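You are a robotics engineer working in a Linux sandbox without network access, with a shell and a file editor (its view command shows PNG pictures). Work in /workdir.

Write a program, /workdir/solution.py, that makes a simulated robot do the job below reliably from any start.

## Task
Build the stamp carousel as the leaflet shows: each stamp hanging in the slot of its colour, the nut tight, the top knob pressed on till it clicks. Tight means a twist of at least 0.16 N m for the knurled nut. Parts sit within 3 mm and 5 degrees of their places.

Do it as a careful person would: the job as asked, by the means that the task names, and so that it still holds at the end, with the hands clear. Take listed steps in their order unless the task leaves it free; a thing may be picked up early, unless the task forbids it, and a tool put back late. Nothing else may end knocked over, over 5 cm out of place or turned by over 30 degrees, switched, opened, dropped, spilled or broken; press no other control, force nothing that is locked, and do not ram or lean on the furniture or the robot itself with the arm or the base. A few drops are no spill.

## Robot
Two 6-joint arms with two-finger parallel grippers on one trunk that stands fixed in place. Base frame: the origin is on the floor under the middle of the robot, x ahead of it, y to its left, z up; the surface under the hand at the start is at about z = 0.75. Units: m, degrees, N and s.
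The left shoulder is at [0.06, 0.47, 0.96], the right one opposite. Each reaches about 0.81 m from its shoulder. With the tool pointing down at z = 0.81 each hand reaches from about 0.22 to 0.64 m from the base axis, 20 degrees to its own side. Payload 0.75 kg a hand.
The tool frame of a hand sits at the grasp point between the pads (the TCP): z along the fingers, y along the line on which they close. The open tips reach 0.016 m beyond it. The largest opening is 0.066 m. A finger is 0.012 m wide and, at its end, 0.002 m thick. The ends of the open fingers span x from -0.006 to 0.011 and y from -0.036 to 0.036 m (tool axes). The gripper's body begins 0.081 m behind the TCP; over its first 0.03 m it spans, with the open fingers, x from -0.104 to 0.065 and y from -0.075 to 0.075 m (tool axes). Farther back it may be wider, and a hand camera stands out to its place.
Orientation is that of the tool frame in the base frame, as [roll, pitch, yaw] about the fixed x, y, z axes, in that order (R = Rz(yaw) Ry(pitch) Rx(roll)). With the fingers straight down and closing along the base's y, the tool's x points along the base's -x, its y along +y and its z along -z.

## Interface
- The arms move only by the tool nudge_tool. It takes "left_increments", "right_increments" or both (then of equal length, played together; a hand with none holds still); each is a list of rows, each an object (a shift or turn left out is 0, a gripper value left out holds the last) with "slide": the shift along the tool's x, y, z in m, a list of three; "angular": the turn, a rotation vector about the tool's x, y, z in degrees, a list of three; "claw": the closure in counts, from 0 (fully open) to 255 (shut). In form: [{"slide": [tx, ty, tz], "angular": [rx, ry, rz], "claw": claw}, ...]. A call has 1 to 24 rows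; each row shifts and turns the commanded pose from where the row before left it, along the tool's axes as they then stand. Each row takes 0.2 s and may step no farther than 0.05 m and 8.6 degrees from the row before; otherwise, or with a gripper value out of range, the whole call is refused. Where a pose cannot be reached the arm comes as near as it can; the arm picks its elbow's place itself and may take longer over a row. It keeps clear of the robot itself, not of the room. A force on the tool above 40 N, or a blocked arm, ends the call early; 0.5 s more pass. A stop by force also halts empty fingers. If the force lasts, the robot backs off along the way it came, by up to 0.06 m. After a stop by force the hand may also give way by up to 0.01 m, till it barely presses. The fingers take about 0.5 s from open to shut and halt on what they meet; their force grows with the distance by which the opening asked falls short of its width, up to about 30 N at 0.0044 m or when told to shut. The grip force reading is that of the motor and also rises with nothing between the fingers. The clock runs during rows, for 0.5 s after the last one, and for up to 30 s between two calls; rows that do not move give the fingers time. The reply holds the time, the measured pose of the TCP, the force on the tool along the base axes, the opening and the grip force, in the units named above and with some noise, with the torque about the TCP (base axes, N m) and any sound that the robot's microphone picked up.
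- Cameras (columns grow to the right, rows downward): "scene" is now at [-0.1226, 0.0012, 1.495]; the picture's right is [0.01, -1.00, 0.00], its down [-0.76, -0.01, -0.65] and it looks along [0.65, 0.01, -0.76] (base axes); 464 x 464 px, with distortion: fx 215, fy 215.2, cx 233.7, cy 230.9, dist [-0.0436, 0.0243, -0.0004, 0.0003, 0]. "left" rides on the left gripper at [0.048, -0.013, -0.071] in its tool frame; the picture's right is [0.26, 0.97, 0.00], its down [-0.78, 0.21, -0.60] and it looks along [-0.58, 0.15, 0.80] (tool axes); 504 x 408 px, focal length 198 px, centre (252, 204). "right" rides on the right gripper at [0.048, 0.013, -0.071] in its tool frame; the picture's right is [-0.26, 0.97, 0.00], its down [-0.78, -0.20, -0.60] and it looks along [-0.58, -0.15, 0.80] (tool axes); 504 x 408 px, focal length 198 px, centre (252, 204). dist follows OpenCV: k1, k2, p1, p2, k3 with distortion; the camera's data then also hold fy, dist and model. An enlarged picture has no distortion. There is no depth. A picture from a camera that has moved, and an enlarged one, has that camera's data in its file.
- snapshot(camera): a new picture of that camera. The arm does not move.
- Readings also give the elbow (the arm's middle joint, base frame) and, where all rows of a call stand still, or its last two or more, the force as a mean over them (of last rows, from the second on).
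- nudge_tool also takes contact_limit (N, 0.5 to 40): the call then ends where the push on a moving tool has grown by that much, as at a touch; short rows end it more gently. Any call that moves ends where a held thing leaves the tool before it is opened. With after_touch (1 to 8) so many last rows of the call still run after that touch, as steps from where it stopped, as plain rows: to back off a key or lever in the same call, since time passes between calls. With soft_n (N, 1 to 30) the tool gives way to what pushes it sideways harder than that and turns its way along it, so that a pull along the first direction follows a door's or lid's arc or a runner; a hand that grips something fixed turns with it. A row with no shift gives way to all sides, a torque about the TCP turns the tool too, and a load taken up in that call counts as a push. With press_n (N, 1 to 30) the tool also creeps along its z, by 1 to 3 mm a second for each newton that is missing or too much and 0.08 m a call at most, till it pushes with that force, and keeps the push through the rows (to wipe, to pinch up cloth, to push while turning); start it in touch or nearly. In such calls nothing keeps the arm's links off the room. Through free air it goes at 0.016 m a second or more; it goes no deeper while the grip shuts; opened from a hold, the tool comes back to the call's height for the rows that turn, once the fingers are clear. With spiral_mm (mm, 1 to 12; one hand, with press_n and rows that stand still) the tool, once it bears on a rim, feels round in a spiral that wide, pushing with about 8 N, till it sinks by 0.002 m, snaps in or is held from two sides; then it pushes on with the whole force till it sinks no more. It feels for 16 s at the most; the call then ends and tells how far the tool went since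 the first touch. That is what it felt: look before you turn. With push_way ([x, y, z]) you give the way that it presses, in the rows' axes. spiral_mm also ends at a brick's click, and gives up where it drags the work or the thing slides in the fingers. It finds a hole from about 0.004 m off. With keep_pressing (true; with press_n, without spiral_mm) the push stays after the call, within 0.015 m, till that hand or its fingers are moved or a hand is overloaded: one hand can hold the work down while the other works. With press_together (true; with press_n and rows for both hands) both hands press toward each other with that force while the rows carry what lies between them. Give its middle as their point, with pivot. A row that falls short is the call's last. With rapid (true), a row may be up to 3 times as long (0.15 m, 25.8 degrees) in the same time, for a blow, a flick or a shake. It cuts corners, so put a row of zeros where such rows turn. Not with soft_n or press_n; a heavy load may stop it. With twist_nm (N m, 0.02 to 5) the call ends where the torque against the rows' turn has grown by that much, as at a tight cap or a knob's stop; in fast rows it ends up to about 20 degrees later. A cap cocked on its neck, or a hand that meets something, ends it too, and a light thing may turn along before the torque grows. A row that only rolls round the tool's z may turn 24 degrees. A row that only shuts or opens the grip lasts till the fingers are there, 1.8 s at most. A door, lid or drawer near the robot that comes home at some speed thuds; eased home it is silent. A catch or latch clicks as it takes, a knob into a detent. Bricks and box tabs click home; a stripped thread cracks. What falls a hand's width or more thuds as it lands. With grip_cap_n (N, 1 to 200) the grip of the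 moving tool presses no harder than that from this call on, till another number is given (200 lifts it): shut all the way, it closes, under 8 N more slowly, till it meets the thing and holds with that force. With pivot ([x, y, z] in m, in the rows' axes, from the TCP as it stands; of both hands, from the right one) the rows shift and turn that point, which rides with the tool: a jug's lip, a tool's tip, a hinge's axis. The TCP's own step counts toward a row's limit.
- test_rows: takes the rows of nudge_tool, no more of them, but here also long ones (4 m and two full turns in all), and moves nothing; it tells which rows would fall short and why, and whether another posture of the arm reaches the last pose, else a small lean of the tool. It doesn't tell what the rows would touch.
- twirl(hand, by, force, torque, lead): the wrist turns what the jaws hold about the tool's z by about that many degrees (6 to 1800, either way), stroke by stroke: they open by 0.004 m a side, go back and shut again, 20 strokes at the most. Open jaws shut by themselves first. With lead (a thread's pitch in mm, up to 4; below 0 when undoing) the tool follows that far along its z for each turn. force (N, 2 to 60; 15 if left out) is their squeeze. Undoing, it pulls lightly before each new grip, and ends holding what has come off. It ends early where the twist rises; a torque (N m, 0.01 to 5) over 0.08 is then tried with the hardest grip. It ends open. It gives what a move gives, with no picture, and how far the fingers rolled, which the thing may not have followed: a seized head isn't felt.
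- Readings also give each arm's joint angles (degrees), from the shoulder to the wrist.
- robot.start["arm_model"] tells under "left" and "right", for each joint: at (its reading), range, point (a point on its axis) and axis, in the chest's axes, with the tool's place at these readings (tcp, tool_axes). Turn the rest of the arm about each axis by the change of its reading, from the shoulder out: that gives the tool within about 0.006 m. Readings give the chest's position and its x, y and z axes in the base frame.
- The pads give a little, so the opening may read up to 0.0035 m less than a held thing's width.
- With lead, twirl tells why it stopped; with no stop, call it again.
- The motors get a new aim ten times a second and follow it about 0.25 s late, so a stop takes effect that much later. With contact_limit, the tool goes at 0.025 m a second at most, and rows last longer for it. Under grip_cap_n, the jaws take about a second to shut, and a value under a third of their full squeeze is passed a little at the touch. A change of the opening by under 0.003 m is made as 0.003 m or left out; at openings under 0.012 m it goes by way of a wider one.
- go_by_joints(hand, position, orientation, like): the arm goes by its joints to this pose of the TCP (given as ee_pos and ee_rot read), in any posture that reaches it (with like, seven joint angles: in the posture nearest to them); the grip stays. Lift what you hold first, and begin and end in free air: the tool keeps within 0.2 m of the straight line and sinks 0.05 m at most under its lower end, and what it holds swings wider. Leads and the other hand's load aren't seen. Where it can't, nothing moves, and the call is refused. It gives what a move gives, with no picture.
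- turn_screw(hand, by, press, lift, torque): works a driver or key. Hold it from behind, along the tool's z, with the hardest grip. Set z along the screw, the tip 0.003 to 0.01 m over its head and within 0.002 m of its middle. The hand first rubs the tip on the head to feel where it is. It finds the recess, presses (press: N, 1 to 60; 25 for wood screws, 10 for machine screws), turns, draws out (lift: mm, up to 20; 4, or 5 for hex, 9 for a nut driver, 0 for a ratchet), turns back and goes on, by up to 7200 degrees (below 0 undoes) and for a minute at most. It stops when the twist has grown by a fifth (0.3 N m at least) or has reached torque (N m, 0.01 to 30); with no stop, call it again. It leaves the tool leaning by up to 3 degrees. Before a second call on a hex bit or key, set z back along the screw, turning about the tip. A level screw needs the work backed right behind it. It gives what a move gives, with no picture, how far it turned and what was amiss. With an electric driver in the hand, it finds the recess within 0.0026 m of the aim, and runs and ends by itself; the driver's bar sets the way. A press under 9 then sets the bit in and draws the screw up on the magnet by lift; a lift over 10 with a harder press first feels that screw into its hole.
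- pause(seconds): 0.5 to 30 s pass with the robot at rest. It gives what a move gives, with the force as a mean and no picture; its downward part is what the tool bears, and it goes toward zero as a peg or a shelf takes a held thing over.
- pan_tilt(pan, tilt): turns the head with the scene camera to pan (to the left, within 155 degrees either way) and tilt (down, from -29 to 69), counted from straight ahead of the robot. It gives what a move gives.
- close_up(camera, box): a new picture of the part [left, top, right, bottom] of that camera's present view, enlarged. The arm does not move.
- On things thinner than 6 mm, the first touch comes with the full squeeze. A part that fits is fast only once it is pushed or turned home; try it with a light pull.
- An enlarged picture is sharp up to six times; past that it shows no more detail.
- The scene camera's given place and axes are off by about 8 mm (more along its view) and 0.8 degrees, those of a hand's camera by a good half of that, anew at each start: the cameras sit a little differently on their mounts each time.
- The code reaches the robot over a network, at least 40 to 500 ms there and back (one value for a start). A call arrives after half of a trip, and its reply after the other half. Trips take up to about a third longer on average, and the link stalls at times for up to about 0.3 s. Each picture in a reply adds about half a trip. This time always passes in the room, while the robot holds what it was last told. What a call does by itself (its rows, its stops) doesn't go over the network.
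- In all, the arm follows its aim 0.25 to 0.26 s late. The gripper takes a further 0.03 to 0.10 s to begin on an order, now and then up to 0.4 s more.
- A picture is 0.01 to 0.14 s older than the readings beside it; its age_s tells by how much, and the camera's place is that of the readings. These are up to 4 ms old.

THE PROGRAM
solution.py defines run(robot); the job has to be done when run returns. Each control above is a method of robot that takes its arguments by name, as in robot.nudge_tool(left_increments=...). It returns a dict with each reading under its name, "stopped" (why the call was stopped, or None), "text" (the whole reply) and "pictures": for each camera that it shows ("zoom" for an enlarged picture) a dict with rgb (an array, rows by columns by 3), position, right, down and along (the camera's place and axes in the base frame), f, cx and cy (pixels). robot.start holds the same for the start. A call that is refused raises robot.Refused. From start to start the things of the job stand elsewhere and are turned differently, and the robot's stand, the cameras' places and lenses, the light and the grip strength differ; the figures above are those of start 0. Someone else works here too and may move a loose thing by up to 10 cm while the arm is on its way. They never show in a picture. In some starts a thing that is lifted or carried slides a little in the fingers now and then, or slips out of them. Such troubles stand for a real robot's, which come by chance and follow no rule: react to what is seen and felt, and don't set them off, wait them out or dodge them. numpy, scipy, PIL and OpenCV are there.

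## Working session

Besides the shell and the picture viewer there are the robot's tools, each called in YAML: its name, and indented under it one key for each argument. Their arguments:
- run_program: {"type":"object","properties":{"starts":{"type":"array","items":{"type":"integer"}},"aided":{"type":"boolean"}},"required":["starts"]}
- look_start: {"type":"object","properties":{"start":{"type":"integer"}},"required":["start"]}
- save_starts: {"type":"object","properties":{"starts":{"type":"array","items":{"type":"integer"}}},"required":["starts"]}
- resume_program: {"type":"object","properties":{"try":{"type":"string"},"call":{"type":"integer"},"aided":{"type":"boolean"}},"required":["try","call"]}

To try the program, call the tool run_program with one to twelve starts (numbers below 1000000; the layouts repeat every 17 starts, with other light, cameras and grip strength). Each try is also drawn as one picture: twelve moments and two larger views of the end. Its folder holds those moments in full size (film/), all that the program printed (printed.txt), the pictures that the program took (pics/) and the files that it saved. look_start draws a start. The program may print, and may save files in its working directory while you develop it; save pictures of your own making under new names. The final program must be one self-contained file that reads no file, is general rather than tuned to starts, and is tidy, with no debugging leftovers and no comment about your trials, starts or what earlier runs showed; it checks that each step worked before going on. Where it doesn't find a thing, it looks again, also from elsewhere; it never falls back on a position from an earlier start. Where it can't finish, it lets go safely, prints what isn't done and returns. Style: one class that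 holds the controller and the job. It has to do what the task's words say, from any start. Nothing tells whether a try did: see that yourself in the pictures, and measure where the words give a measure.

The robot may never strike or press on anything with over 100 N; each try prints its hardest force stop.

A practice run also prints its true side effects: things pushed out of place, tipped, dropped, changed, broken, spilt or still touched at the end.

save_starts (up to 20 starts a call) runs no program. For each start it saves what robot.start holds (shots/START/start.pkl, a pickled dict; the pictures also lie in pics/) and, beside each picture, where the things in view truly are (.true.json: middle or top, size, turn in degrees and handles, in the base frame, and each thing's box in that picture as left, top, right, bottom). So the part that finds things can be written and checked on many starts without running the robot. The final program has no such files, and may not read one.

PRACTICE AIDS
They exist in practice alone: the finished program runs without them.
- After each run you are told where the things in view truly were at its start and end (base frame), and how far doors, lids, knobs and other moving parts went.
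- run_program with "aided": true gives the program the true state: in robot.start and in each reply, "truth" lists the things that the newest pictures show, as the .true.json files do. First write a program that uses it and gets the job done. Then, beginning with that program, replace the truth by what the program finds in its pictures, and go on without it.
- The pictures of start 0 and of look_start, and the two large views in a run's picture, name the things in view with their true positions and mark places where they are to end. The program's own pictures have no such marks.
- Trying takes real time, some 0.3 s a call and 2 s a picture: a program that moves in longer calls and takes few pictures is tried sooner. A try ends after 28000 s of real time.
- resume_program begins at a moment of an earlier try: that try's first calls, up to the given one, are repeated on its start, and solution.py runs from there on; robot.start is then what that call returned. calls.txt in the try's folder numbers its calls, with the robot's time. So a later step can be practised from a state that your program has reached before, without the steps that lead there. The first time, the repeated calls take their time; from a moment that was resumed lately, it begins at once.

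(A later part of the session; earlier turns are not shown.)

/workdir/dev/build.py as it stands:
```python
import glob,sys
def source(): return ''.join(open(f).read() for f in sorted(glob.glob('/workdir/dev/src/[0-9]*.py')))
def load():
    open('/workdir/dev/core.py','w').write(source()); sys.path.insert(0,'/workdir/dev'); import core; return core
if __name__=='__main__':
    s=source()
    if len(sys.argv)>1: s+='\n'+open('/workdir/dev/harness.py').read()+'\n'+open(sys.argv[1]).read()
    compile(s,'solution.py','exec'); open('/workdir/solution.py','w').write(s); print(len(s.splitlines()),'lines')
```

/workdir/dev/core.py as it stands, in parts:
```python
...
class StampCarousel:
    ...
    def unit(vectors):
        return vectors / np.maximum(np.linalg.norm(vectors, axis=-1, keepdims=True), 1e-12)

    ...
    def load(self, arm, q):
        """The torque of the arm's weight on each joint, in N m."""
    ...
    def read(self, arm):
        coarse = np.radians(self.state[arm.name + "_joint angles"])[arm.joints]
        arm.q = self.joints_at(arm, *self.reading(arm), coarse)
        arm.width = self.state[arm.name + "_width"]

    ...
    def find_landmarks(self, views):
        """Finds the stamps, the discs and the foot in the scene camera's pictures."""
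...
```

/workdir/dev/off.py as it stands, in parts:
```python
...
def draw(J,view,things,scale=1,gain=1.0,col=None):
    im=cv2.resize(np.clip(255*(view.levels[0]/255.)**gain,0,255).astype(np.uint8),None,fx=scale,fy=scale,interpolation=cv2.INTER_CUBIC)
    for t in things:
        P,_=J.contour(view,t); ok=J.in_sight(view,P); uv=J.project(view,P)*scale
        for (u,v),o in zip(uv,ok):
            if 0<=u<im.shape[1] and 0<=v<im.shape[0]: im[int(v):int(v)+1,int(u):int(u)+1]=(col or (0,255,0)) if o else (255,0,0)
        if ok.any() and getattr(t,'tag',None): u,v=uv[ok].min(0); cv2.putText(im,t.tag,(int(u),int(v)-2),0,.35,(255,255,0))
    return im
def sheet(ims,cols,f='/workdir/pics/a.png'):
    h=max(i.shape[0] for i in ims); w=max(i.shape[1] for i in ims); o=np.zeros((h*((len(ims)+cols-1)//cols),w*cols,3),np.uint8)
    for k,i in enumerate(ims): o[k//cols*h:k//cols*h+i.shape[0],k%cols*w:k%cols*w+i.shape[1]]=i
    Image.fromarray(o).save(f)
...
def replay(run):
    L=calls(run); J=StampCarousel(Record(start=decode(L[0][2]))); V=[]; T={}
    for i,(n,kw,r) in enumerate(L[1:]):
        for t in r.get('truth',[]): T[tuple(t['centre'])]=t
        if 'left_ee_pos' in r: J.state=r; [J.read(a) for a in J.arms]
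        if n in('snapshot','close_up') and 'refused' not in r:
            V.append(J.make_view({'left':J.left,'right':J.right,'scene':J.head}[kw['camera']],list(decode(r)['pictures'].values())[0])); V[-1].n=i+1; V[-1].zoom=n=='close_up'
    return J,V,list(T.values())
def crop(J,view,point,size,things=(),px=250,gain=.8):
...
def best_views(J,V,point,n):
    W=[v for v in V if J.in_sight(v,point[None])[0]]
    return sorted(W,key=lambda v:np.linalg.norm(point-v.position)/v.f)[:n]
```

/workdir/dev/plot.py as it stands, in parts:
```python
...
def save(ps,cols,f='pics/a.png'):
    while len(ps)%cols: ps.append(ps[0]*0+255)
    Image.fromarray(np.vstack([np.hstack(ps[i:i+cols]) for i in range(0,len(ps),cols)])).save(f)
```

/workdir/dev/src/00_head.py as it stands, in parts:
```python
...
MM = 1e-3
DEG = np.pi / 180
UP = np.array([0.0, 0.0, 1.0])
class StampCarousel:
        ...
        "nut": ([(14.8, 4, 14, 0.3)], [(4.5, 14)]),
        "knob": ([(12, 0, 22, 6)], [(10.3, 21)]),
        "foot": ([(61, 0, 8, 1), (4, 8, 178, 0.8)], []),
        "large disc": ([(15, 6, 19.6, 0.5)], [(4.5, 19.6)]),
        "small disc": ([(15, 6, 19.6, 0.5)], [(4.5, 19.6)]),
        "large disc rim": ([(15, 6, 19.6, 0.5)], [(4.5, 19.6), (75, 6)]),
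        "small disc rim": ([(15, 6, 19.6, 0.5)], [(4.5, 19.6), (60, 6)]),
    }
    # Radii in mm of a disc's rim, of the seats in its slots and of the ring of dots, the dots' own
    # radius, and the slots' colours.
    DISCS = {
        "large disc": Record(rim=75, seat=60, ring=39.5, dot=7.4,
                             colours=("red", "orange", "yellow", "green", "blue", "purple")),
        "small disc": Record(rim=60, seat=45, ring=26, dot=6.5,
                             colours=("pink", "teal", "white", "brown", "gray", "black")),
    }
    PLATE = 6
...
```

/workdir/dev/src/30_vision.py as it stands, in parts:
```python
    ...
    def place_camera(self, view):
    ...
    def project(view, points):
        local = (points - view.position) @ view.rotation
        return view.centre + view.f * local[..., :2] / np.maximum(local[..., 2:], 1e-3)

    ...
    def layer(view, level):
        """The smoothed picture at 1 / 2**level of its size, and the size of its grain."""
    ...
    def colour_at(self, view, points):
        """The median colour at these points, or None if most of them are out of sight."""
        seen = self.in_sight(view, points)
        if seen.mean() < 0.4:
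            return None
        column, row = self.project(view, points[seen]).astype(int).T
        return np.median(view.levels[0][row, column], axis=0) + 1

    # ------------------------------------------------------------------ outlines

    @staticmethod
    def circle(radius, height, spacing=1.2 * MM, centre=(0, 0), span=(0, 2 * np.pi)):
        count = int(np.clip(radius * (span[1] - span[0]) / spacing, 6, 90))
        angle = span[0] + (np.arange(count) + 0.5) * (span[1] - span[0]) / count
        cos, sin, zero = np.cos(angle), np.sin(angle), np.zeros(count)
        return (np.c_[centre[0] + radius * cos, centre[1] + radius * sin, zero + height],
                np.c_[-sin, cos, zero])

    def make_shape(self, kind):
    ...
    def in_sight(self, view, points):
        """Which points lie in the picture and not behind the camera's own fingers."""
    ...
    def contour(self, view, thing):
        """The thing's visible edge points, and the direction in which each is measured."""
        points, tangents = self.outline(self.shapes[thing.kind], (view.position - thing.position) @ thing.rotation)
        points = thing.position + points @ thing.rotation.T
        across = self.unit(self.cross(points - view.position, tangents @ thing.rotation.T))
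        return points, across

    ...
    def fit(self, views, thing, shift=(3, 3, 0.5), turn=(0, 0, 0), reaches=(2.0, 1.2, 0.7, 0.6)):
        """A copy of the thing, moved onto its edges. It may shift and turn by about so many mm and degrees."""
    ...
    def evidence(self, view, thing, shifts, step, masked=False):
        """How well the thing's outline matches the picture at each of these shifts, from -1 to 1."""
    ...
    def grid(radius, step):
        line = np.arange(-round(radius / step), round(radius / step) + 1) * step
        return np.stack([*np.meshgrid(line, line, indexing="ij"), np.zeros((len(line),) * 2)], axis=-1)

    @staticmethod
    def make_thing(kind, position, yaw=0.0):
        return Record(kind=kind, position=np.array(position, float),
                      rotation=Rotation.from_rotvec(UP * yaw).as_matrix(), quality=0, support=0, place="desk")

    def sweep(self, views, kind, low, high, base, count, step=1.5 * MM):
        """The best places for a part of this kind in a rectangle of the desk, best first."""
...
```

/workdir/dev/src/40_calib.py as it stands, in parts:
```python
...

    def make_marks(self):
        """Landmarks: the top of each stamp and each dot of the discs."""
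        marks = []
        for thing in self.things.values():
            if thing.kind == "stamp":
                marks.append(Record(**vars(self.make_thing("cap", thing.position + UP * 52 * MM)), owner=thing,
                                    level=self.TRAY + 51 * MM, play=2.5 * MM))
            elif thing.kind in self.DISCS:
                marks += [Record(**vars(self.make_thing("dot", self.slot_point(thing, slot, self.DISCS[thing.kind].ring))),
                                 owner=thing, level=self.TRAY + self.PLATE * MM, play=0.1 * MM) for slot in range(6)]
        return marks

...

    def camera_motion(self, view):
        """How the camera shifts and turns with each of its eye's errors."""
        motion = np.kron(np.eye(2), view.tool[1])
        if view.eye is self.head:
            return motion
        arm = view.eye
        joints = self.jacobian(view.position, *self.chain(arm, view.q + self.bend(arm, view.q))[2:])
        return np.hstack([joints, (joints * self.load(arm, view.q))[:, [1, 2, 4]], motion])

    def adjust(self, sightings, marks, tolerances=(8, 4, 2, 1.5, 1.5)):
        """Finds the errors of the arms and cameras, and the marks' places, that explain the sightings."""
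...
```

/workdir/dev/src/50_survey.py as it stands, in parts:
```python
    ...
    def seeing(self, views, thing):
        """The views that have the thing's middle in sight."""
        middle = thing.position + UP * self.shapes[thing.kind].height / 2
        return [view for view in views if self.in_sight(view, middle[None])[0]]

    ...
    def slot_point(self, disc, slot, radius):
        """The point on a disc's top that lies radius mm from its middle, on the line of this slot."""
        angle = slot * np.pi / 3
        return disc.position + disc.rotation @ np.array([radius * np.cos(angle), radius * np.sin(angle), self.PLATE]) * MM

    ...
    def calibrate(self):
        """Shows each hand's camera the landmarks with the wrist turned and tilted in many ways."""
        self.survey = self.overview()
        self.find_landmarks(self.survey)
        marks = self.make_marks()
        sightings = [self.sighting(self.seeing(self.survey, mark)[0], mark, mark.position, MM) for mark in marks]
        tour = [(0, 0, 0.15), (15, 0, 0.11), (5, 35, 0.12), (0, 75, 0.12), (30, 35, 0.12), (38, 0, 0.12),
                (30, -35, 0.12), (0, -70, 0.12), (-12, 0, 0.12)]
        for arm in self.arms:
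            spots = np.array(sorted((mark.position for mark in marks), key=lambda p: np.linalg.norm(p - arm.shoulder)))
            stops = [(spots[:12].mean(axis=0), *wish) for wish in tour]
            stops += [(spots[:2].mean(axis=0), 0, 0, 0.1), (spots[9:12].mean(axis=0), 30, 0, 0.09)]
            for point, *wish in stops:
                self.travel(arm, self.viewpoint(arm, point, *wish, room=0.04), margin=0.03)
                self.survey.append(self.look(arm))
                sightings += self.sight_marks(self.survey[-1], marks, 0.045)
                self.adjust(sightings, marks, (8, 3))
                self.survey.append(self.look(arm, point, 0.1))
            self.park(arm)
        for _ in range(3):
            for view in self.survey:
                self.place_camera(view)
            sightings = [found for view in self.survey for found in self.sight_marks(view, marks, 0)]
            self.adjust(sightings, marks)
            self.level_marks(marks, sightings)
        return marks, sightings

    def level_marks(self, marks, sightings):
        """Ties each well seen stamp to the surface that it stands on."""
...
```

```bash
cd /workdir; cat >> dev/off.py <<'EOF'
def calibrated(run):
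    J,V,T=replay(run); E,things,marks=pickle.load(open(run+'/cal.pkl','rb'))
    for a,e in zip(J.arms+[J.head],E): a.errors=e
    for v in V: J.place_camera(v)
    J.things=things
    for m in marks:
        if m.kind=='cap': m.owner.position=m.position-UP*.052
    return J,V,T,marks
EOF
cat > dev/t11.py <<'EOF'
from off import *
rows=[]
for run in sorted(glob.glob('runs/015_*')):
    J,V,T,marks=calibrated(run); out=[]
    W={}
    for e in J.arms+[J.head]:
        w=[]
        for m in marks[:12]:
            for v in best_views(J,[v for v in V if v.eye is e],m.position,4):
                P=m.position+np.vstack([J.circle(r*MM,0)[0] for r in (2,3,4,6)])
                if J.in_sight(v,P).all():
                    c,r=J.project(v,P).astype(int).T; px=v.levels[0][r,c].astype(float); w.append(px[np.argsort(px.sum(1))[int(.85*len(px))]])
        W[e.name]=np.median(w,0) if w else None
    print(run[-2:],W['left'],W['right'],W['scene'])
    for m in marks:
        P=m.position+(J.circle(8.3*MM,0)[0] if m.kind=='cap' else J.circle(3.5*MM,0)[0])
        cs=[]
        for e in (J.right if m.kind=='cap' else J.left,J.head):
            c=[J.colour_at(v,P) for v in best_views(J,[v for v in V if v.eye is e],m.position,8)]; cs.append(np.median([x for x in c if x is not None],0))
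        out.append(cs)
    rows.append(np.array(out)); np.save('/tmp/col_%s.npy'%run[-2:],np.array(out)); np.save('/tmp/w_%s.npy'%run[-2:],np.array([W['right'],W['scene']]))
im=np.vstack([np.vstack([r.transpose(1,0,2),np.zeros((1,24,3))]) for r in rows]).astype(np.uint8)
Image.fromarray(cv2.resize(im,None,fx=30,fy=14,interpolation=cv2.INTER_NEAREST)).save('pics/a.png')
EOF
time python3 dev/t11.py
```

```text
18 [ 91.  103.   92.5] [130. 143. 105.] [246. 247. 248.]
20 [192.  177.  171.5] [212. 213. 199.] [238. 242. 230.]
22 [153.5 141.5 119.5] [187. 187. 172.] [244.  245.5 230. ]
23 [186.5 171.5 160.5] [202. 202. 196.] [255. 255. 244.]
24 None [193. 188. 178.] [198.5 193.5 183.5]
26 [167.5 156.  152.5] [221. 219. 207.] [255. 255. 248.]
28 [99. 96. 93.] [147. 150. 147.] [210. 212. 203.]
29 [183. 180. 159.] [218.5 205.  195. ] [225. 221. 213.]
real	0m3.322s
user	0m3.327s
sys	0m0.139s
```

View /workdir/pics/a.png

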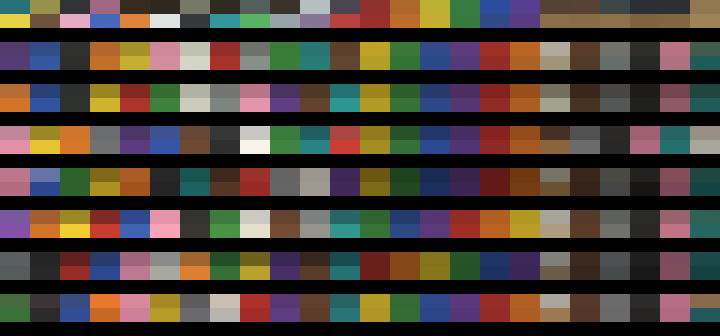

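```bash
cd /workdir; cat > dev/t12.py <<'EOF'
from off import *
J,V,T=replay('runs/015_start18'); vs=V[:5]
J.find_landmarks(vs)
for k,t in J.things.items(): print(k,t.position*1e3,round(float(t.quality),2),round(float(getattr(t,'score',0)),2))
low, high = np.array([0.18, -0.6]), np.array([0.7, 0.72])
for kind in J.DISCS: print([(np.round(c.position[:2]*1e3),round(float(c.score),2)) for c in J.sweep(vs,kind+' rim',low,high,.755,4)])
th=list(J.things.values())
sheet([draw(J,v,th) for v in (V[1],V[3],V[5+22])],3)
E,things,marks=pickle.load(open('runs/015_start18/cal.pkl','rb'))
for e in E[:2]: print(e[:9]/DEG,e[9:12]/MM,e[12:]/DEG)
print(E[2][:3]/MM,E[2][3:]/DEG)
EOF
time python3 dev/t12.py
```

```text
0 [ 539.7  -191.69  754.1 ] 0.83 0.83
1 [ 523.89 -256.44  754.01] 0.81 0.79
2 [ 421.35 -190.85  754.07] 0.78 0.76
3 [ 420.83 -247.31  754.04] 0.79 0.75
4 [398.25 -83.47 754.04] 0.8 0.75
5 [481.27 -78.13 754.16] 0.78 0.75
6 [ 421.46 -134.16  754.1 ] 0.78 0.73
7 [ 540.23 -134.87  754.  ] 0.73 0.72
8 [ 392.3  -295.67  754.02] 0.75 0.7
9 [ 352.89 -177.52  753.96] 0.75 0.68
10 [ 480.16 -139.89  753.99] 0.7 0.66
11 [ 469.53 -211.74  753.91] 0.69 0.59
large disc [471.04 447.85 755.45] 0.82 0.82
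small disc [477.42 274.46 755.32] 0.84 0.82
foot [479.25  72.75 750.  ] 0.0 0.8
[(array([470., 448.]), 0.59), (array([476., 274.]), 0.51), (array([ 443., -343.]), 0.48), (array([ 439., -292.]), 0.48)]
[(array([476., 274.]), 0.66), (array([ 443., -343.]), 0.51), (array([ 410., -134.]), 0.4), (array([ 530., -190.]), 0.39)]
[-2.37 -0.12 -0.45 -3.26  0.96 -2.73  0.03  0.02  0.13] [-4.21  4.14  4.62] [-0.2   0.02  0.13]
[-1.19  1.6  -2.2   2.24  1.26  0.93  0.    0.4  -1.24] [  0.45   1.45 -11.02] [0.25 0.12 0.04]
[ 18.31   8.97 -50.02] [ 1.24 -0.75  0.55]
real	0m4.611s
user	0m7.734s
sys	0m0.584s
```

View /workdir/pics/a.png

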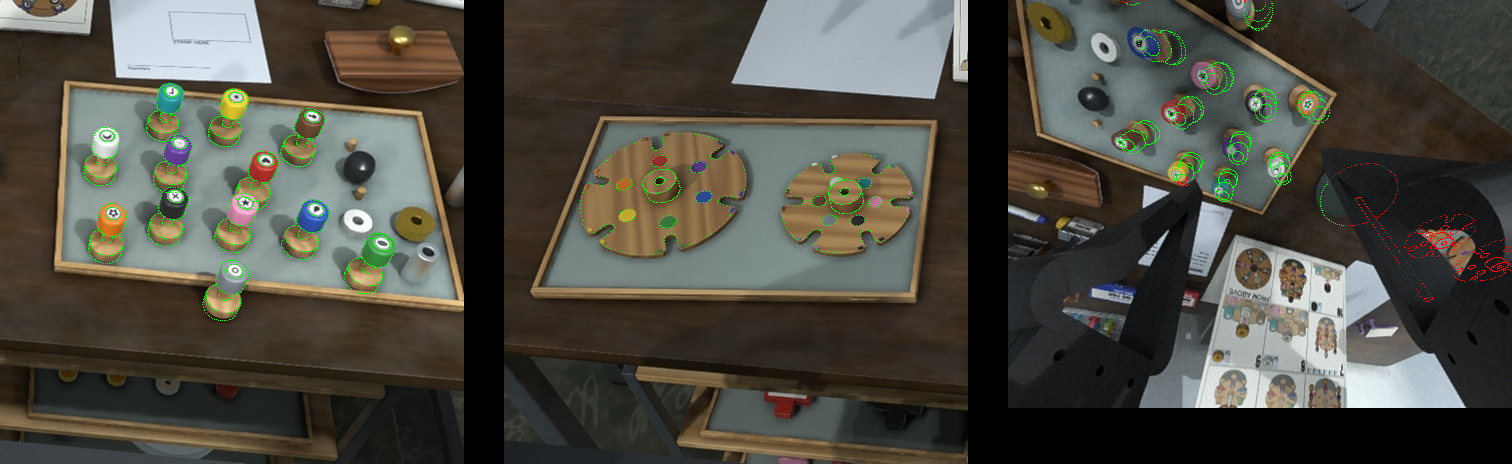

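```bash
cd /workdir; python3 - <<'EOF'
p='dev/src/40_calib.py'; s=open(p).read()
a=s.index('    def make_marks'); b=s.index('    def camera_motion')
s=s[:a]+'''    def make_marks(self, views):
        """Landmarks: the top of each stamp and each dot of the discs, with the tint that these views show."""
        marks = []
        for thing in self.things.values():
            if thing.kind == "stamp":
                marks.append(self.make_thing("cap", thing.position + UP * self.shapes["stamp"].height, owner=thing,
                                             level=self.TRAY + 51 * MM, play=2.5 * MM))
            elif thing.kind in self.DISCS:
                marks += [self.make_thing("dot", self.slot_point(thing, slot, self.DISCS[thing.kind].ring), owner=thing,
                                          level=self.TRAY + self.PLATE * MM, play=0.1 * MM) for slot in range(6)]
        for mark in marks:
            mark.view = self.seeing(views, mark)[0]
            mark.tint = self.tint(self.colour_at(mark.view, self.paint(mark)))
        return marks

    def sighting(self, view, mark, position, doubt):
        local = (position - view.position) @ view.rotation
        return Record(view=view, mark=mark, ray=self.unit(local), doubt=np.hypot(doubt, 0.2 * local[2] / view.f))

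    def match_marks(self, view, marks, radius):
        """Where the view shows the marks: all shift alike within radius, each by its outline and its tint."""
        step, slack = 1.5 * MM, 7
        shifts = self.grid(radius, step)
        flat, image, maps = shifts.reshape(-1, 3), self.layer(view, 0)[0], []
        for mark in marks:
            pixels = self.project(view, self.paint(mark, 6) + flat[:, None]).astype(np.float32)
            tints = self.tint(cv2.remap(image, pixels, None, cv2.INTER_NEAREST).mean(axis=1))
            alike = np.exp(-(np.linalg.norm(tints - mark.tint, axis=1) / 0.13) ** 2)
            maps.append((np.maximum(self.evidence(view, mark, flat, step), 0) * alike).reshape(shifts.shape[:2]))
        disc = cv2.getStructuringElement(cv2.MORPH_ELLIPSE, (2 * slack + 1,) * 2)
        total = sum(cv2.dilate(scores.astype(np.float32), disc) ** 2 for scores in maps)
        near = np.linalg.norm(shifts - flat[cv2.GaussianBlur(total, (0, 0), 3).argmax()], axis=2) <= (slack + 3) * step
        return [(mark, mark.position + shifts[near][scores[near].argmax()])
                for mark, scores in zip(marks, maps) if scores[near].max() > 0.3]

    def sight_marks(self, view, marks, radius=0):
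        """The directions in which a view sees the marks, looked for within radius."""
        seen = [mark for mark, inside in zip(marks, self.in_sight(view, np.array([m.position for m in marks])))
                if inside and self.unit(view.position - mark.position)[2] > 0.25]
        guesses = self.match_marks(view, seen, radius) if radius and seen else [(mark, mark.position) for mark in seen]
        sightings = []
        for mark, position in guesses:
            found = self.fit([view], self.make_thing(mark.kind, position), (3, 3, 3),
                             reaches=(1.8, 1.0, 0.7) if radius else (1.0, 0.7))
            if found.quality > 0.5 and found.support > 0.75 * len(self.contour(view, found)[0]):
                sightings.append(self.sighting(view, mark, found.position, 0.15 * MM))
        return sightings

'''+s[b:]
open(p,'w').write(s)
p='dev/src/30_vision.py'; s=open(p).read()
s=s.replace('''    def make_thing(kind, position, yaw=0.0):
        return Record(kind=kind, position=np.array(position, float),
                      rotation=Rotation.from_rotvec(UP * yaw).as_matrix(), quality=0, support=0, place="desk")''','''    def make_thing(kind, position, **more):
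        return Record(kind=kind, position=np.array(position, float), rotation=np.eye(3), quality=0, support=0,
                      place="desk", **more)''')
s=s.replace('''        return np.median(view.levels[0][row, column], axis=0) + 1
''','''        return np.median(view.levels[0][row, column], axis=0) + 1

    @staticmethod
    def tint(colours):
        return (colours + 6) / (colours + 6).sum(axis=-1, keepdims=True)

    def paint(self, thing, count=24):
        """Points on the part of a thing's top that shows its colour."""
        radius, height = np.array(self.PAINT[thing.kind]) * MM
        angle = np.arange(count) * 2 * np.pi / count
        return thing.position + np.c_[radius * np.cos(angle), radius * np.sin(angle), [height] * count] @ thing.rotation.T
''')
open(p,'w').write(s)
p='dev/src/00_head.py'; s=open(p).read()
s=s.replace('''    # Radii in mm of a disc's rim''','''    # The circle (radius, height) on which a part shows its colour.
    PAINT = {"stamp": (8.3, 52), "cap": (8.3, 0), "dot": (3.5, 0), "short sleeve": (7, 36), "long sleeve": (7, 50),
             "washer": (8.3, 8.6), "nut": (10, 14), "knob": (6, 21)}
    # Radii in mm of a disc's rim''')
open(p,'w').write(s)
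p='dev/src/50_survey.py'; s=open(p).read()
s=s.replace("self.make_marks()","self.make_marks(self.survey)").replace("self.sighting(self.seeing(self.survey, mark)[0], mark,","self.sighting(mark.view, mark,")
s=s.replace('''            for point, *wish in stops:''','''            for number, (point, *wish) in enumerate(stops):''').replace("marks, 0.045)","marks, 0.04 if number else 0.08)").replace("self.sight_marks(view, marks, 0)]","self.sight_marks(view, marks)]")
open(p,'w').write(s)
EOF
cat > dev/t13.py <<'EOF'
from off import *
import copy
rng=np.random.default_rng(int(sys.argv[1]))
for run in sorted(glob.glob('runs/015_*')):
    J,V,T=replay(run); vs=V[:5]; J.find_landmarks(vs); q0=[getattr(v,'q',None) for v in V]
    for amp in (0,1.5,1.5):
        t0=time.time()
        for a in J.arms+[J.head]: a.errors[:]=0
        for a in J.arms:
            d=rng.normal(size=6)*amp*DEG
            for v,q in zip(V,q0):
                if v.eye is a: v.q=q+d
        for v in V: J.place_camera(v)
        marks=J.make_marks(vs); S=[J.sighting(m.view,m,m.position,MM) for m in marks]; N=[]
        for a in J.arms:
            for k,v in enumerate([v for v in V if v.eye is a and not v.zoom]):
                J.place_camera(v); n=J.sight_marks(v,marks,.04 if k else .08); S+=n; J.adjust(S,marks,(8,3)); N.append(len(n))
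        for _ in range(2):
            for v in V: J.place_camera(v)
            S=[f for v in V for f in J.sight_marks(v,marks)]; J.adjust(S,marks); J.level_marks(marks,S)
        print(run[-2:],amp,N[0],N[11],sum(N),[sum(x.view.eye is a for x in S) for a in J.arms+[J.head]],np.percentile([x.miss for x in S],[50,90])*1e3,round(time.time()-t0,1),end=' | ')
    print()
EOF
export OMP_NUM_THREADS=1 OPENBLAS_NUM_THREADS=1; time python3 dev/t13.py 1
```

```text
18 0 11 10 197 [192, 191, 35] [0.14 0.32] 5.2 | 18 1.5 9 10 179 [175, 198, 31] [0.14 0.32] 4.4 | 18 1.5 9 9 178 [174, 195, 33] [0.15 0.31] 4.3 | 
20 0 10 11 207 [195, 193, 35] [0.13 0.27] 4.8 | 20 1.5 10 11 205 [197, 194, 35] [0.14 0.3 ] 3.9 | 20 1.5 10 11 208 [196, 192, 34] [0.13 0.26] 3.9 | 
22 0 12 10 207 [201, 190, 31] [0.15 0.31] 4.7 | 22 1.5 12 10 209 [201, 190, 32] [0.14 0.33] 4.1 | 22 1.5 12 10 209 [201, 190, 31] [0.15 0.31] 4.0 | 
23 0 12 9 186 [205, 154, 33] [0.15 0.29] 4.4 | 23 1.5 9 8 172 [186, 156, 32] [0.15 0.31] 3.8 | 23 1.5 11 8 189 [206, 156, 33] [0.15 0.36] 3.8 | 
24 0 11 9 183 [197, 173, 27] [0.16 0.32] 4.7 | 24 1.5 12 9 190 [192, 171, 28] [0.15 0.31] 3.9 | 24 1.5 11 8 183 [192, 175, 27] [0.14 0.31] 3.9 | 
26 0 10 9 205 [202, 195, 30] [0.16 0.3 ] 4.8 | 26 1.5 7 9 204 [207, 196, 30] [0.16 0.3 ] 4.1 | 26 1.5 8 9 202 [212, 194, 29] [0.16 0.31] 4.1 | 
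28 0 12 8 189 [189, 178, 32] [0.13 0.28] 4.6 | 28 1.5 12 8 190 [191, 178, 31] [0.13 0.29] 3.9 | 28 1.5 12 8 190 [194, 177, 32] [0.13 0.26] 3.8 | 
29 0 12 11 211 [213, 192, 30] [0.15 0.3 ] 4.9 | 29 1.5 12 7 207 [205, 191, 30] [0.15 0.33] 4.0 | 29 1.5 12 11 214 [201, 191, 30] [0.15 0.31] 4.0 | 
real	2m0.746s
user	1m58.828s
sys	0m1.839s
```

```bash
cd /workdir; cat > dev/t14.py <<'EOF'
from off import *
from scipy.optimize import linear_sum_assignment as lsa
ref=dict(red=(200,40,35),orange=(230,120,30),yellow=(220,190,40),green=(60,150,60),blue=(45,85,190),purple=(110,65,160),pink=(235,140,175),teal=(35,145,145),white=(225,225,220),brown=(110,70,45),gray=(130,132,135),black=(45,45,47))
names=list(ref); R=np.log(np.array(list(ref.values()))+6.)
out={}; obs={'cap':[],'dot':[]}
for run in sorted(glob.glob('runs/015_*'))+sorted(glob.glob('runs/013_*')):
    J,V,T=replay(run); vs=V[:5]; J.find_landmarks(vs)
    marks=J.make_marks(vs); S=[J.sighting(m.view,m,m.position,MM) for m in marks]
    for a in J.arms:
        for k,v in enumerate([v for v in V if v.eye is a and not v.zoom]):
            J.place_camera(v); S+=J.sight_marks(v,marks,.04 if k else .08); J.adjust(S,marks,(8,3))
    for _ in range(3):
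        for v in V: J.place_camera(v)
        S=[f for v in V for f in J.sight_marks(v,marks)]; J.adjust(S,marks); J.level_marks(marks,S)
    for v in V: v.maps={}; J.place_camera(v)
    out[int(run[-2:])]=(J,V,T,marks,S)
    for kind,mm in(('cap',marks[:12]),('dot',marks[12:])):
        C=[]
        for m in mm:
            c=[J.colour_at(s.view,J.paint(m)) for s in S if s.mark is m and s.view.eye is not J.head]; c=[x for x in c if x is not None]
            C.append(np.median(c,0) if c else J.colour_at(m.view,J.paint(m)))
        L=np.log(np.array(C)+6); L+=R.mean(0)-L.mean(0); d=L[:,None]-R; cost=np.sqrt(((d-.5*d.mean(2,keepdims=True))**2).sum(2)); i,j=lsa(cost)
        s=np.sort(cost,1); print(run[-2:],kind,'worst own %.2f'%cost[i,j].max(),'min margin %.2f'%(np.where(np.eye(12)[j]>0,9,cost).min(1)-cost[i,j]).min(),[sum(x.mark is m for x in S) for m in mm],[names[k][:3] for k in j] if kind=='dot' else '')
        obs[kind].append(L[np.argsort(j)])
for k,o in obs.items(): print(k,dict(zip(names,np.round(np.exp(np.mean(o,0))-6).astype(int).tolist())))
pickle.dump(out,open('dev/cal3.pkl','wb'))
EOF
export OMP_NUM_THREADS=1 OPENBLAS_NUM_THREADS=1; time python3 dev/t14.py
```

```text
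18 cap worst own 0.46 min margin -0.01 [15, 8, 21, 10, 21, 24, 21, 22, 5, 9, 23, 18] 
18 dot worst own 0.71 min margin -0.49 [17, 14, 16, 18, 22, 21, 20, 21, 20, 22, 22, 8] ['red', 'ora', 'yel', 'gre', 'blu', 'pur', 'pin', 'bro', 'whi', 'gra', 'bla', 'tea']
20 cap worst own 0.50 min margin -0.00 [15, 19, 17, 9, 22, 19, 12, 21, 5, 23, 23, 21] 
20 dot worst own 0.41 min margin 0.11 [18, 15, 16, 21, 23, 23, 21, 21, 22, 16, 14, 8] ['yel', 'gre', 'blu', 'pur', 'red', 'ora', 'whi', 'bro', 'gra', 'bla', 'pin', 'tea']
22 cap worst own 0.60 min margin -0.10 [8, 9, 16, 24, 21, 24, 15, 19, 14, 22, 20, 10] 
22 dot worst own 0.43 min margin 0.03 [19, 15, 20, 22, 22, 21, 16, 21, 20, 20, 15, 8] ['yel', 'gre', 'blu', 'pur', 'red', 'ora', 'whi', 'bro', 'gra', 'bla', 'pin', 'tea']
23 cap worst own 0.64 min margin -0.23 [8, 21, 11, 15, 18, 9, 16, 17, 5, 20, 23, 5] 
23 dot worst own 0.56 min margin -0.02 [15, 16, 20, 22, 23, 21, 19, 23, 19, 13, 13, 20] ['yel', 'gre', 'blu', 'pur', 'red', 'ora', 'bro', 'gra', 'bla', 'pin', 'tea', 'whi']
24 cap worst own 0.74 min margin -0.39 [7, 6, 22, 23, 7, 15, 22, 17, 5, 22, 13, 16] 
24 dot worst own 0.51 min margin 0.09 [20, 20, 22, 25, 24, 24, 20, 18, 13, 15, 10, 11] ['yel', 'gre', 'blu', 'pur', 'red', 'ora', 'whi', 'bro', 'gra', 'bla', 'pin', 'tea']
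26 cap worst own 0.71 min margin -0.33 [8, 17, 22, 19, 16, 21, 19, 12, 12, 18, 21, 23] 
26 dot worst own 0.38 min margin 0.10 [19, 15, 20, 22, 23, 24, 18, 21, 22, 18, 12, 5] ['gre', 'blu', 'pur', 'red', 'ora', 'yel', 'whi', 'bro', 'gra', 'bla', 'pin', 'tea']
28 cap worst own 0.53 min margin -0.05 [5, 17, 21, 6, 19, 18, 5, 21, 21, 16, 18, 20] 
28 dot worst own 0.41 min margin 0.08 [20, 19, 17, 24, 24, 24, 17, 20, 14, 15, 10, 7] ['red', 'ora', 'yel', 'gre', 'blu', 'pur', 'whi', 'bro', 'gra', 'bla', 'pin', 'tea']
29 cap worst own 0.41 min margin 0.05 [12, 20, 9, 21, 7, 20, 23, 13, 16, 19, 12, 22] 
29 dot worst own 0.48 min margin 0.07 [21, 19, 23, 26, 24, 23, 18, 22, 22, 21, 16, 6] ['yel', 'gre', 'blu', 'pur', 'red', 'ora', 'whi', 'bro', 'gra', 'bla', 'pin', 'tea']
17 cap worst own 0.53 min margin -0.04 [7, 24, 23, 20, 21, 15, 25, 17, 6, 12, 9, 22] 
17 dot worst own 0.33 min margin 0.10 [13, 14, 13, 18, 21, 21, 22, 23, 23, 16, 13, 15] ['yel', 'gre', 'blu', 'pur', 'red', 'ora', 'tea', 'whi', 'bro', 'gra', 'bla', 'pin']
19 cap worst own 0.54 min margin -0.05 [20, 14, 6, 7, 18, 10, 19, 20, 5, 20, 18, 22] 
19 dot worst own 0.41 min margin -0.01 [14, 13, 12, 15, 21, 15, 22, 22, 22, 22, 18, 12] ['yel', 'gre', 'blu', 'pur', 'red', 'ora', 'whi', 'bro', 'gra', 'bla', 'pin', 'tea']
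cap {'red': [167, 56, 46], 'orange': [216, 128, 58], 'yellow': [186, 162, 47], 'green': [68, 129, 64], 'blue': [58, 85, 143], 'purple': [93, 65, 117], 'pink': [222, 144, 159], 'teal': [48, 118, 111], 'white': [215, 213, 191], 'brown': [97, 69, 48], 'gray': [123, 126, 118], 'black': [57, 58, 53]}
dot {'red': [180, 57, 49], 'orange': [218, 121, 45], 'yellow': [225, 196, 50], 'green': [67, 139, 68], 'blue': [55, 88, 161], 'purple': [106, 71, 145], 'pink': [194, 125, 136], 'teal': [49, 120, 114], 'white': [190, 191, 176], 'brown': [97, 69, 50], 'gray': [113, 117, 113], 'black': [56, 55, 51]}
real	1m23.495s
user	1m20.617s
sys	0m2.775s
```

```bash
cd /workdir; cat > dev/t15.py <<'EOF'
from off import *
from scipy.optimize import linear_sum_assignment as lsa
D=pickle.load(open('dev/cal3.pkl','rb'))
ref={'red': [167, 56, 46], 'orange': [216, 128, 58], 'yellow': [186, 162, 47], 'green': [68, 129, 64], 'blue': [58, 85, 143], 'purple': [93, 65, 137], 'pink': [222, 144, 159], 'teal': [48, 118, 111], 'white': [215, 213, 191], 'brown': [97, 69, 48], 'gray': [123, 126, 118], 'black': [50, 50, 48]}
names=list(ref)
def white(J,v,m):
    P=m.position+np.vstack([J.circle(r*MM,0)[0] for r in (2,3,4,6)]); c,r=J.project(v,P).astype(int).T; px=v.levels[0][r.clip(0,407),c.clip(0,463)].astype(float); return np.percentile(px,85,axis=0)
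def side(J,v,m):
    b=np.arctan2(*(v.position-m.position)[1::-1]); return m.position+np.vstack([J.circle(11*MM,-h*MM,2*MM,span=(b-.9,b+.9))[0] for h in (4,7)])
raw={}
for s,(J,V,T,marks,S) in D.items():
    raw[s]=[]
    for m in marks[:12]:
        vs=[x.view for x in S if x.mark is m and x.view.eye is J.right]; r=[]
        for v in vs:
            a=J.colour_at(v,J.paint(m)); b=J.colour_at(v,side(J,v,m))
            if a is not None and b is not None: r.append((a,b,white(J,v,m)))
        raw[s].append(np.array(r))
var={'top med':lambda r:np.median(np.log(r[:,0]+6),0),'top p25':lambda r:np.percentile(np.log(r[:,0]+6),25,axis=0),
 'top/white p25':lambda r:np.percentile(np.log(r[:,0]+6)-np.log(r[:,2]+6),25,axis=0),'top/white med':lambda r:np.percentile(np.log(r[:,0]+6)-np.log(r[:,2]+6),50,axis=0),
 'side med':lambda r:np.median(np.log(r[:,1]+6),0),'both':lambda r:np.median(np.log(r[:,1]+6),0)/2+np.percentile(np.log(r[:,0]+6),35,axis=0)/2}
rows=[]
for nm,f in var.items():
  for k in (.5,.7):
    R=np.log(np.array(list(ref.values()))+6.)
    for it in range(3):
        O=[];M=[]
        for s in raw:
            L=np.array([f(r) for r in raw[s]]); L=(L-L.mean(0)); L=L/L.std()*(R-R.mean(0)).std()+R.mean(0); d=L[:,None]-R; cost=np.sqrt(((d-k*d.mean(2,keepdims=True))**2).sum(2)); i,j=lsa(cost)
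            O.append(L[np.argsort(j)]); c2=cost**2; own=c2[i,j]; X=c2[:,j]; sw=X+X.T-own[:,None]-own[None]+np.eye(12)*9
            M.append(((np.where(np.eye(12)[j]>0,9,cost).min(1)-cost[i,j]).min(),sw.min()))
        R=np.mean(O,0)
    print(nm,k,np.array(M)[:,0],np.array(M)[:,1].min().round(3))
  print(dict(zip(names,np.round(np.exp(R)-6).astype(int).tolist())))
  rows.append(np.vstack([np.exp(O)-6,np.zeros((1,12,3))]))
Image.fromarray(cv2.resize(np.hstack(rows).clip(0,255).astype(np.uint8),None,fx=16,fy=16,interpolation=cv2.INTER_NEAREST)).save('pics/a.png')
EOF
time python3 dev/t15.py
```

```text
top med 0.5 [ 0.12  0.2   0.24  0.18 -0.11  0.11  0.19  0.14  0.21  0.22] 0.149
top med 0.7 [ 0.17  0.2   0.16  0.18 -0.01  0.1   0.17  0.15  0.18  0.23] 0.101
{'red': [162, 57, 48], 'orange': [210, 126, 58], 'yellow': [180, 157, 48], 'green': [69, 127, 66], 'blue': [58, 84, 140], 'purple': [93, 66, 116], 'pink': [213, 140, 156], 'teal': [49, 115, 110], 'white': [207, 205, 186], 'brown': [96, 69, 50], 'gray': [122, 124, 117], 'black': [59, 59, 55]}
top p25 0.5 [0.14 0.22 0.25 0.15 0.18 0.12 0.24 0.18 0.23 0.25] 0.128
top p25 0.7 [0.2  0.2  0.15 0.15 0.13 0.23 0.15 0.16 0.18 0.26] 0.088
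{'red': [164, 58, 50], 'orange': [212, 128, 58], 'yellow': [183, 159, 47], 'green': [67, 122, 65], 'blue': [56, 83, 138], 'purple': [93, 67, 116], 'pink': [216, 141, 158], 'teal': [49, 113, 108], 'white': [209, 206, 188], 'brown': [100, 72, 52], 'gray': [121, 123, 117], 'black': [56, 56, 52]}
top/white p25 0.5 [0.25 0.31 0.29 0.27 0.3  0.25 0.29 0.18 0.31 0.32] 0.191
top/white p25 0.7 [0.24 0.24 0.24 0.19 0.25 0.25 0.25 0.17 0.26 0.25] 0.107
{'red': [162, 55, 47], 'orange': [209, 126, 57], 'yellow': [213, 184, 52], 'green': [66, 121, 63], 'blue': [53, 82, 142], 'purple': [104, 72, 129], 'pink': [202, 131, 147], 'teal': [52, 126, 121], 'white': [211, 207, 190], 'brown': [96, 68, 49], 'gray': [123, 124, 119], 'black': [49, 49, 46]}
top/white med 0.5 [0.14 0.31 0.29 0.18 0.01 0.2  0.23 0.16 0.28 0.29] 0.168
top/white med 0.7 [0.12 0.25 0.25 0.16 0.05 0.18 0.22 0.15 0.25 0.25] 0.114
{'red': [161, 54, 46], 'orange': [210, 127, 59], 'yellow': [213, 185, 55], 'green': [65, 121, 62], 'blue': [56, 82, 142], 'purple': [102, 73, 127], 'pink': [200, 131, 146], 'teal': [54, 125, 119], 'white': [209, 207, 189], 'brown': [93, 67, 48], 'gray': [121, 123, 117], 'black': [51, 51, 48]}
side med 0.5 [ 0.2   0.17 -0.06  0.17 -0.02  0.24 -0.01  0.18 -0.02  0.13] 0.076
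side med 0.7 [ 0.12  0.11 -0.02  0.12 -0.02  0.14 -0.04  0.16 -0.    0.08] 0.028
{'red': [188, 64, 55], 'orange': [180, 104, 47], 'yellow': [218, 187, 52], 'green': [63, 121, 61], 'blue': [69, 94, 156], 'purple': [87, 59, 115], 'pink': [186, 118, 134], 'teal': [45, 125, 123], 'white': [179, 178, 167], 'brown': [112, 79, 54], 'gray': [120, 121, 118], 'black': [62, 63, 58]}
both 0.5 [0.28 0.28 0.18 0.19 0.14 0.25 0.17 0.23 0.17 0.27] 0.183
both 0.7 [0.19 0.16 0.11 0.2  0.12 0.23 0.18 0.22 0.11 0.19] 0.068
{'red': [180, 59, 50], 'orange': [202, 115, 51], 'yellow': [206, 177, 48], 'green': [64, 125, 62], 'blue': [61, 88, 152], 'purple': [89, 61, 117], 'pink': [207, 131, 150], 'teal': [44, 120, 118], 'white': [198, 197, 183], 'brown': [105, 73, 51], 'gray': [121, 124, 120], 'black': [57, 58, 54]}
real	0m1.900s
user	0m1.704s
sys	0m0.336s
```

View /workdir/pics/a.png

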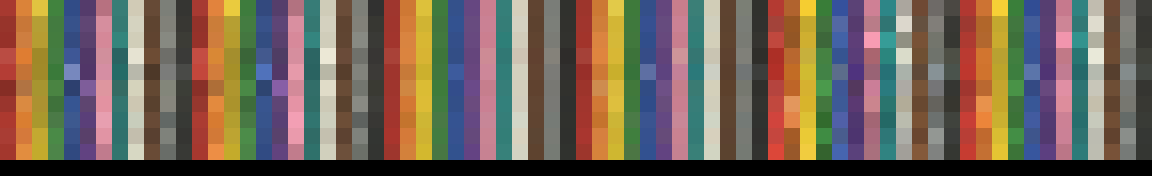

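```bash
cd /workdir; cat > dev/t16.py <<'EOF'
from dims import *
D=pickle.load(open('dev/cal3.pkl','rb')); C=StampCarousel
C.PARTS['knob']=([(10.4,0,21.5,.4),(11.9,1,20.5,9)],[])
F={}
for s,(J,V,T,marks,S) in D.items():
    J.shapes={k:J.make_shape(k) for k in C.PARTS}
    vs=[v for v in V if v.eye is J.right and not v.zoom][::2]+V[:3]; P=np.array([m.position for m in marks[:12]]); lo,hi=P.min(0)[:2]-[.14,.24],P.max(0)[:2]+[.1,.08]
    taken=[(p[:2],.014) for p in P]; t0=time.time(); print(s,end=' ')
    for kind in ('long sleeve','short sleeve','washer','nut','knob'):
        Cn=[]
        for base in (.755,.75): Cn+=J.sweep(vs,kind,lo,hi,base,16 if 'long' in kind else 8,step=2*MM)
        Cn=[c for c in Cn if all(np.linalg.norm(c.position[:2]-p)>r+J.shapes[kind].radius-.004 for p,r in taken)]
        Cn.sort(key=lambda c:-c.score); R=[]
        for c in Cn[:6]:
            W=best_views(J,[v for v in V if v.eye is not J.left],c.position+UP*.01,8); f=J.fit(W,c,(2,2,.3)); col=[J.colour_at(v,J.paint(f)) for v in W]; f.colour=np.median([x for x in col if x is not None] or [np.zeros(3)],0); f.W=W; R.append(f)
        R.sort(key=lambda f:-f.quality); b=R[0]; o=[f for f in R if np.linalg.norm(f.position[:2]-b.position[:2])>.012][:1]
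        print(kind[:5],'%.2f/%.2f'%(b.score,b.quality),b.colour.astype(int),*['(%.2f/%.2f)'%(f.score,f.quality) for f in o],end=' '); taken.append((b.position[:2],J.shapes[kind].radius)); F[s,kind]=b
    print(round(time.time()-t0))
    for v in V: v.maps={}
ims=[crop(D[s][0],F[s,k].W[1],F[s,k].position+UP*D[s][0].shapes[k].height/2,.03,[F[s,k]],px=110) for k in ('long sleeve','short sleeve','washer','nut','knob') for s in D]
sheet(ims,10); pickle.dump({k:f.position for k,f in F.items()},open('dev/small.pkl','wb'))
EOF
export OMP_NUM_THREADS=1 OPENBLAS_NUM_THREADS=1; time python3 dev/t16.py
```

```text
18 long  0.76/0.78 [113 124 128] (0.46/0.43) short 0.60/0.52 [148 159 166] washe 0.81/0.80 [209 217 219] (0.55/0.53) nut 0.75/0.78 [98 82 33] (0.56/0.43) knob 0.78/0.72 [38 40 44] (0.56/0.22) 8
20 long  0.57/0.79 [138 146 140] (0.49/0.22) short 0.53/0.71 [130 139 134] (0.57/0.09) washe 0.83/0.91 [203 202 186] (0.70/0.54) nut 0.81/0.79 [112  91  31] knob 0.55/0.13 [102 109  97] (0.53/0.01) 8
22 long  0.69/0.74 [123 128 123] (0.41/0.11) short 0.71/0.77 [124 128 123] (0.50/0.10) washe 0.96/0.93 [204 204 188] (0.69/0.41) nut 0.85/0.84 [95 78 26] knob 0.53/0.31 [106 135 128] (0.60/0.29) 8
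23 long  0.56/0.62 [138 139 144] (0.45/0.41) short 0.63/0.74 [147 150 151] (0.45/0.01) washe 0.86/0.92 [232 231 226] (0.61/0.25) nut 0.53/0.75 [141 112  45] knob 0.61/0.61 [45 45 45] (0.54/0.19) 10
24 long  0.72/0.77 [182 182 181] (0.55/0.26) short 0.75/0.80 [93 94 94] (0.63/0.27) washe 0.91/0.91 [195 189 177] (0.63/0.38) nut 0.77/0.87 [148 113  39] knob 0.58/0.20 [145  91 104] (0.56/0.17) 8
26 long  0.46/0.70 [140 143 141] (0.45/0.43) short 0.62/0.71 [118 120 120] washe 0.88/0.89 [231 229 215] (0.67/0.40) nut 0.72/0.79 [87 71 24] knob 0.59/0.19 [111 115 103] 8
28 long  0.71/0.74 [87 94 97] (0.69/0.40) short 0.85/0.87 [192 199 202] washe 0.89/0.93 [199 204 198] (0.64/0.39) nut 0.82/0.85 [92 77 28] (0.50/0.16) knob 0.68/0.70 [28 30 31] (0.82/0.34) 8
29 long  0.73/0.83 [134 135 137] (0.38/0.32) short 0.51/0.69 [134 129 129] washe 0.75/0.85 [230 215 201] (0.66/0.48) nut 0.77/0.87 [153 115  42] knob 0.53/0.55 [41 39 40] (0.54/0.11) 9
17 long  0.54/0.74 [131 144 153] (0.41/0.20) short 0.62/0.71 [199 213 224] (0.49/0.43) washe 0.79/0.88 [197 208 210] (0.75/0.34) nut 0.89/0.64 [112  96  38] (0.54/0.39) knob 0.71/0.64 [41 44 48] (0.54/0.06) 10
19 long  0.67/0.65 [120 120 116] (0.49/0.20) short 0.71/0.68 [185 181 173] (0.49/0.02) washe 0.79/0.88 [183 177 164] (0.57/0.25) nut 0.70/0.73 [100  77  25] knob 0.50/0.06 [57 60 54] (0.55/0.05) 10
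real	1m27.692s
user	1m26.850s
sys	0m0.650s
```

View /workdir/pics/a.png

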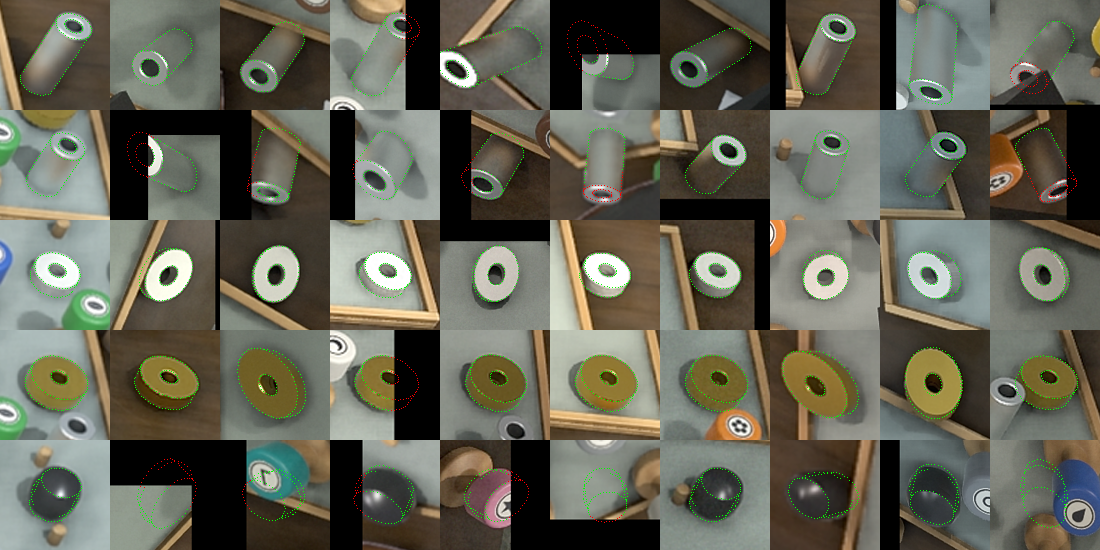

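```bash
cd /workdir; cat > dev/t17.py <<'EOF'
from dims import *
D=pickle.load(open('dev/cal3.pkl','rb'))
ims=[]
for s in (20,22,24,26,19,29):
    J,V,T,marks,S=D[s]; P=np.array([m.position for m in marks[:12]]); c=P.mean(0)+[0,-.06,-.04]
    xs=c[0]+.21-np.arange(380)*.0011; ys=c[1]+.27-np.arange(480)*.0011
    G=np.stack([*np.meshgrid(xs,ys,indexing='ij'),np.full((380,480),.76)],-1); im=np.zeros((380,480,3),np.uint8)
    for v in V[:3][::-1]:
        uv=J.project(v,G).astype(np.float32); ok=(uv.min(2)>0)&(uv.max(2)<463); im[ok]=cv2.remap(v.levels[0],uv,None,cv2.INTER_LINEAR)[ok]
    ims.append((255*(im/255)**.6).astype(np.uint8)); print(s,xs[0],ys[0])
sheet(ims,3)
EOF
time python3 dev/t17.py
```

```text
20 0.6664477857167792 0.09048553942977289
22 0.6220210502546661 0.0023693528218028392
24 0.6103698230233621 0.16711609290719173
26 0.674090286989381 0.07077095000429465
19 0.6169773905158751 -0.04686876435109116
29 0.7230864510329459 0.1326461445824872
real	0m1.728s
user	0m1.543s
sys	0m0.309s
```

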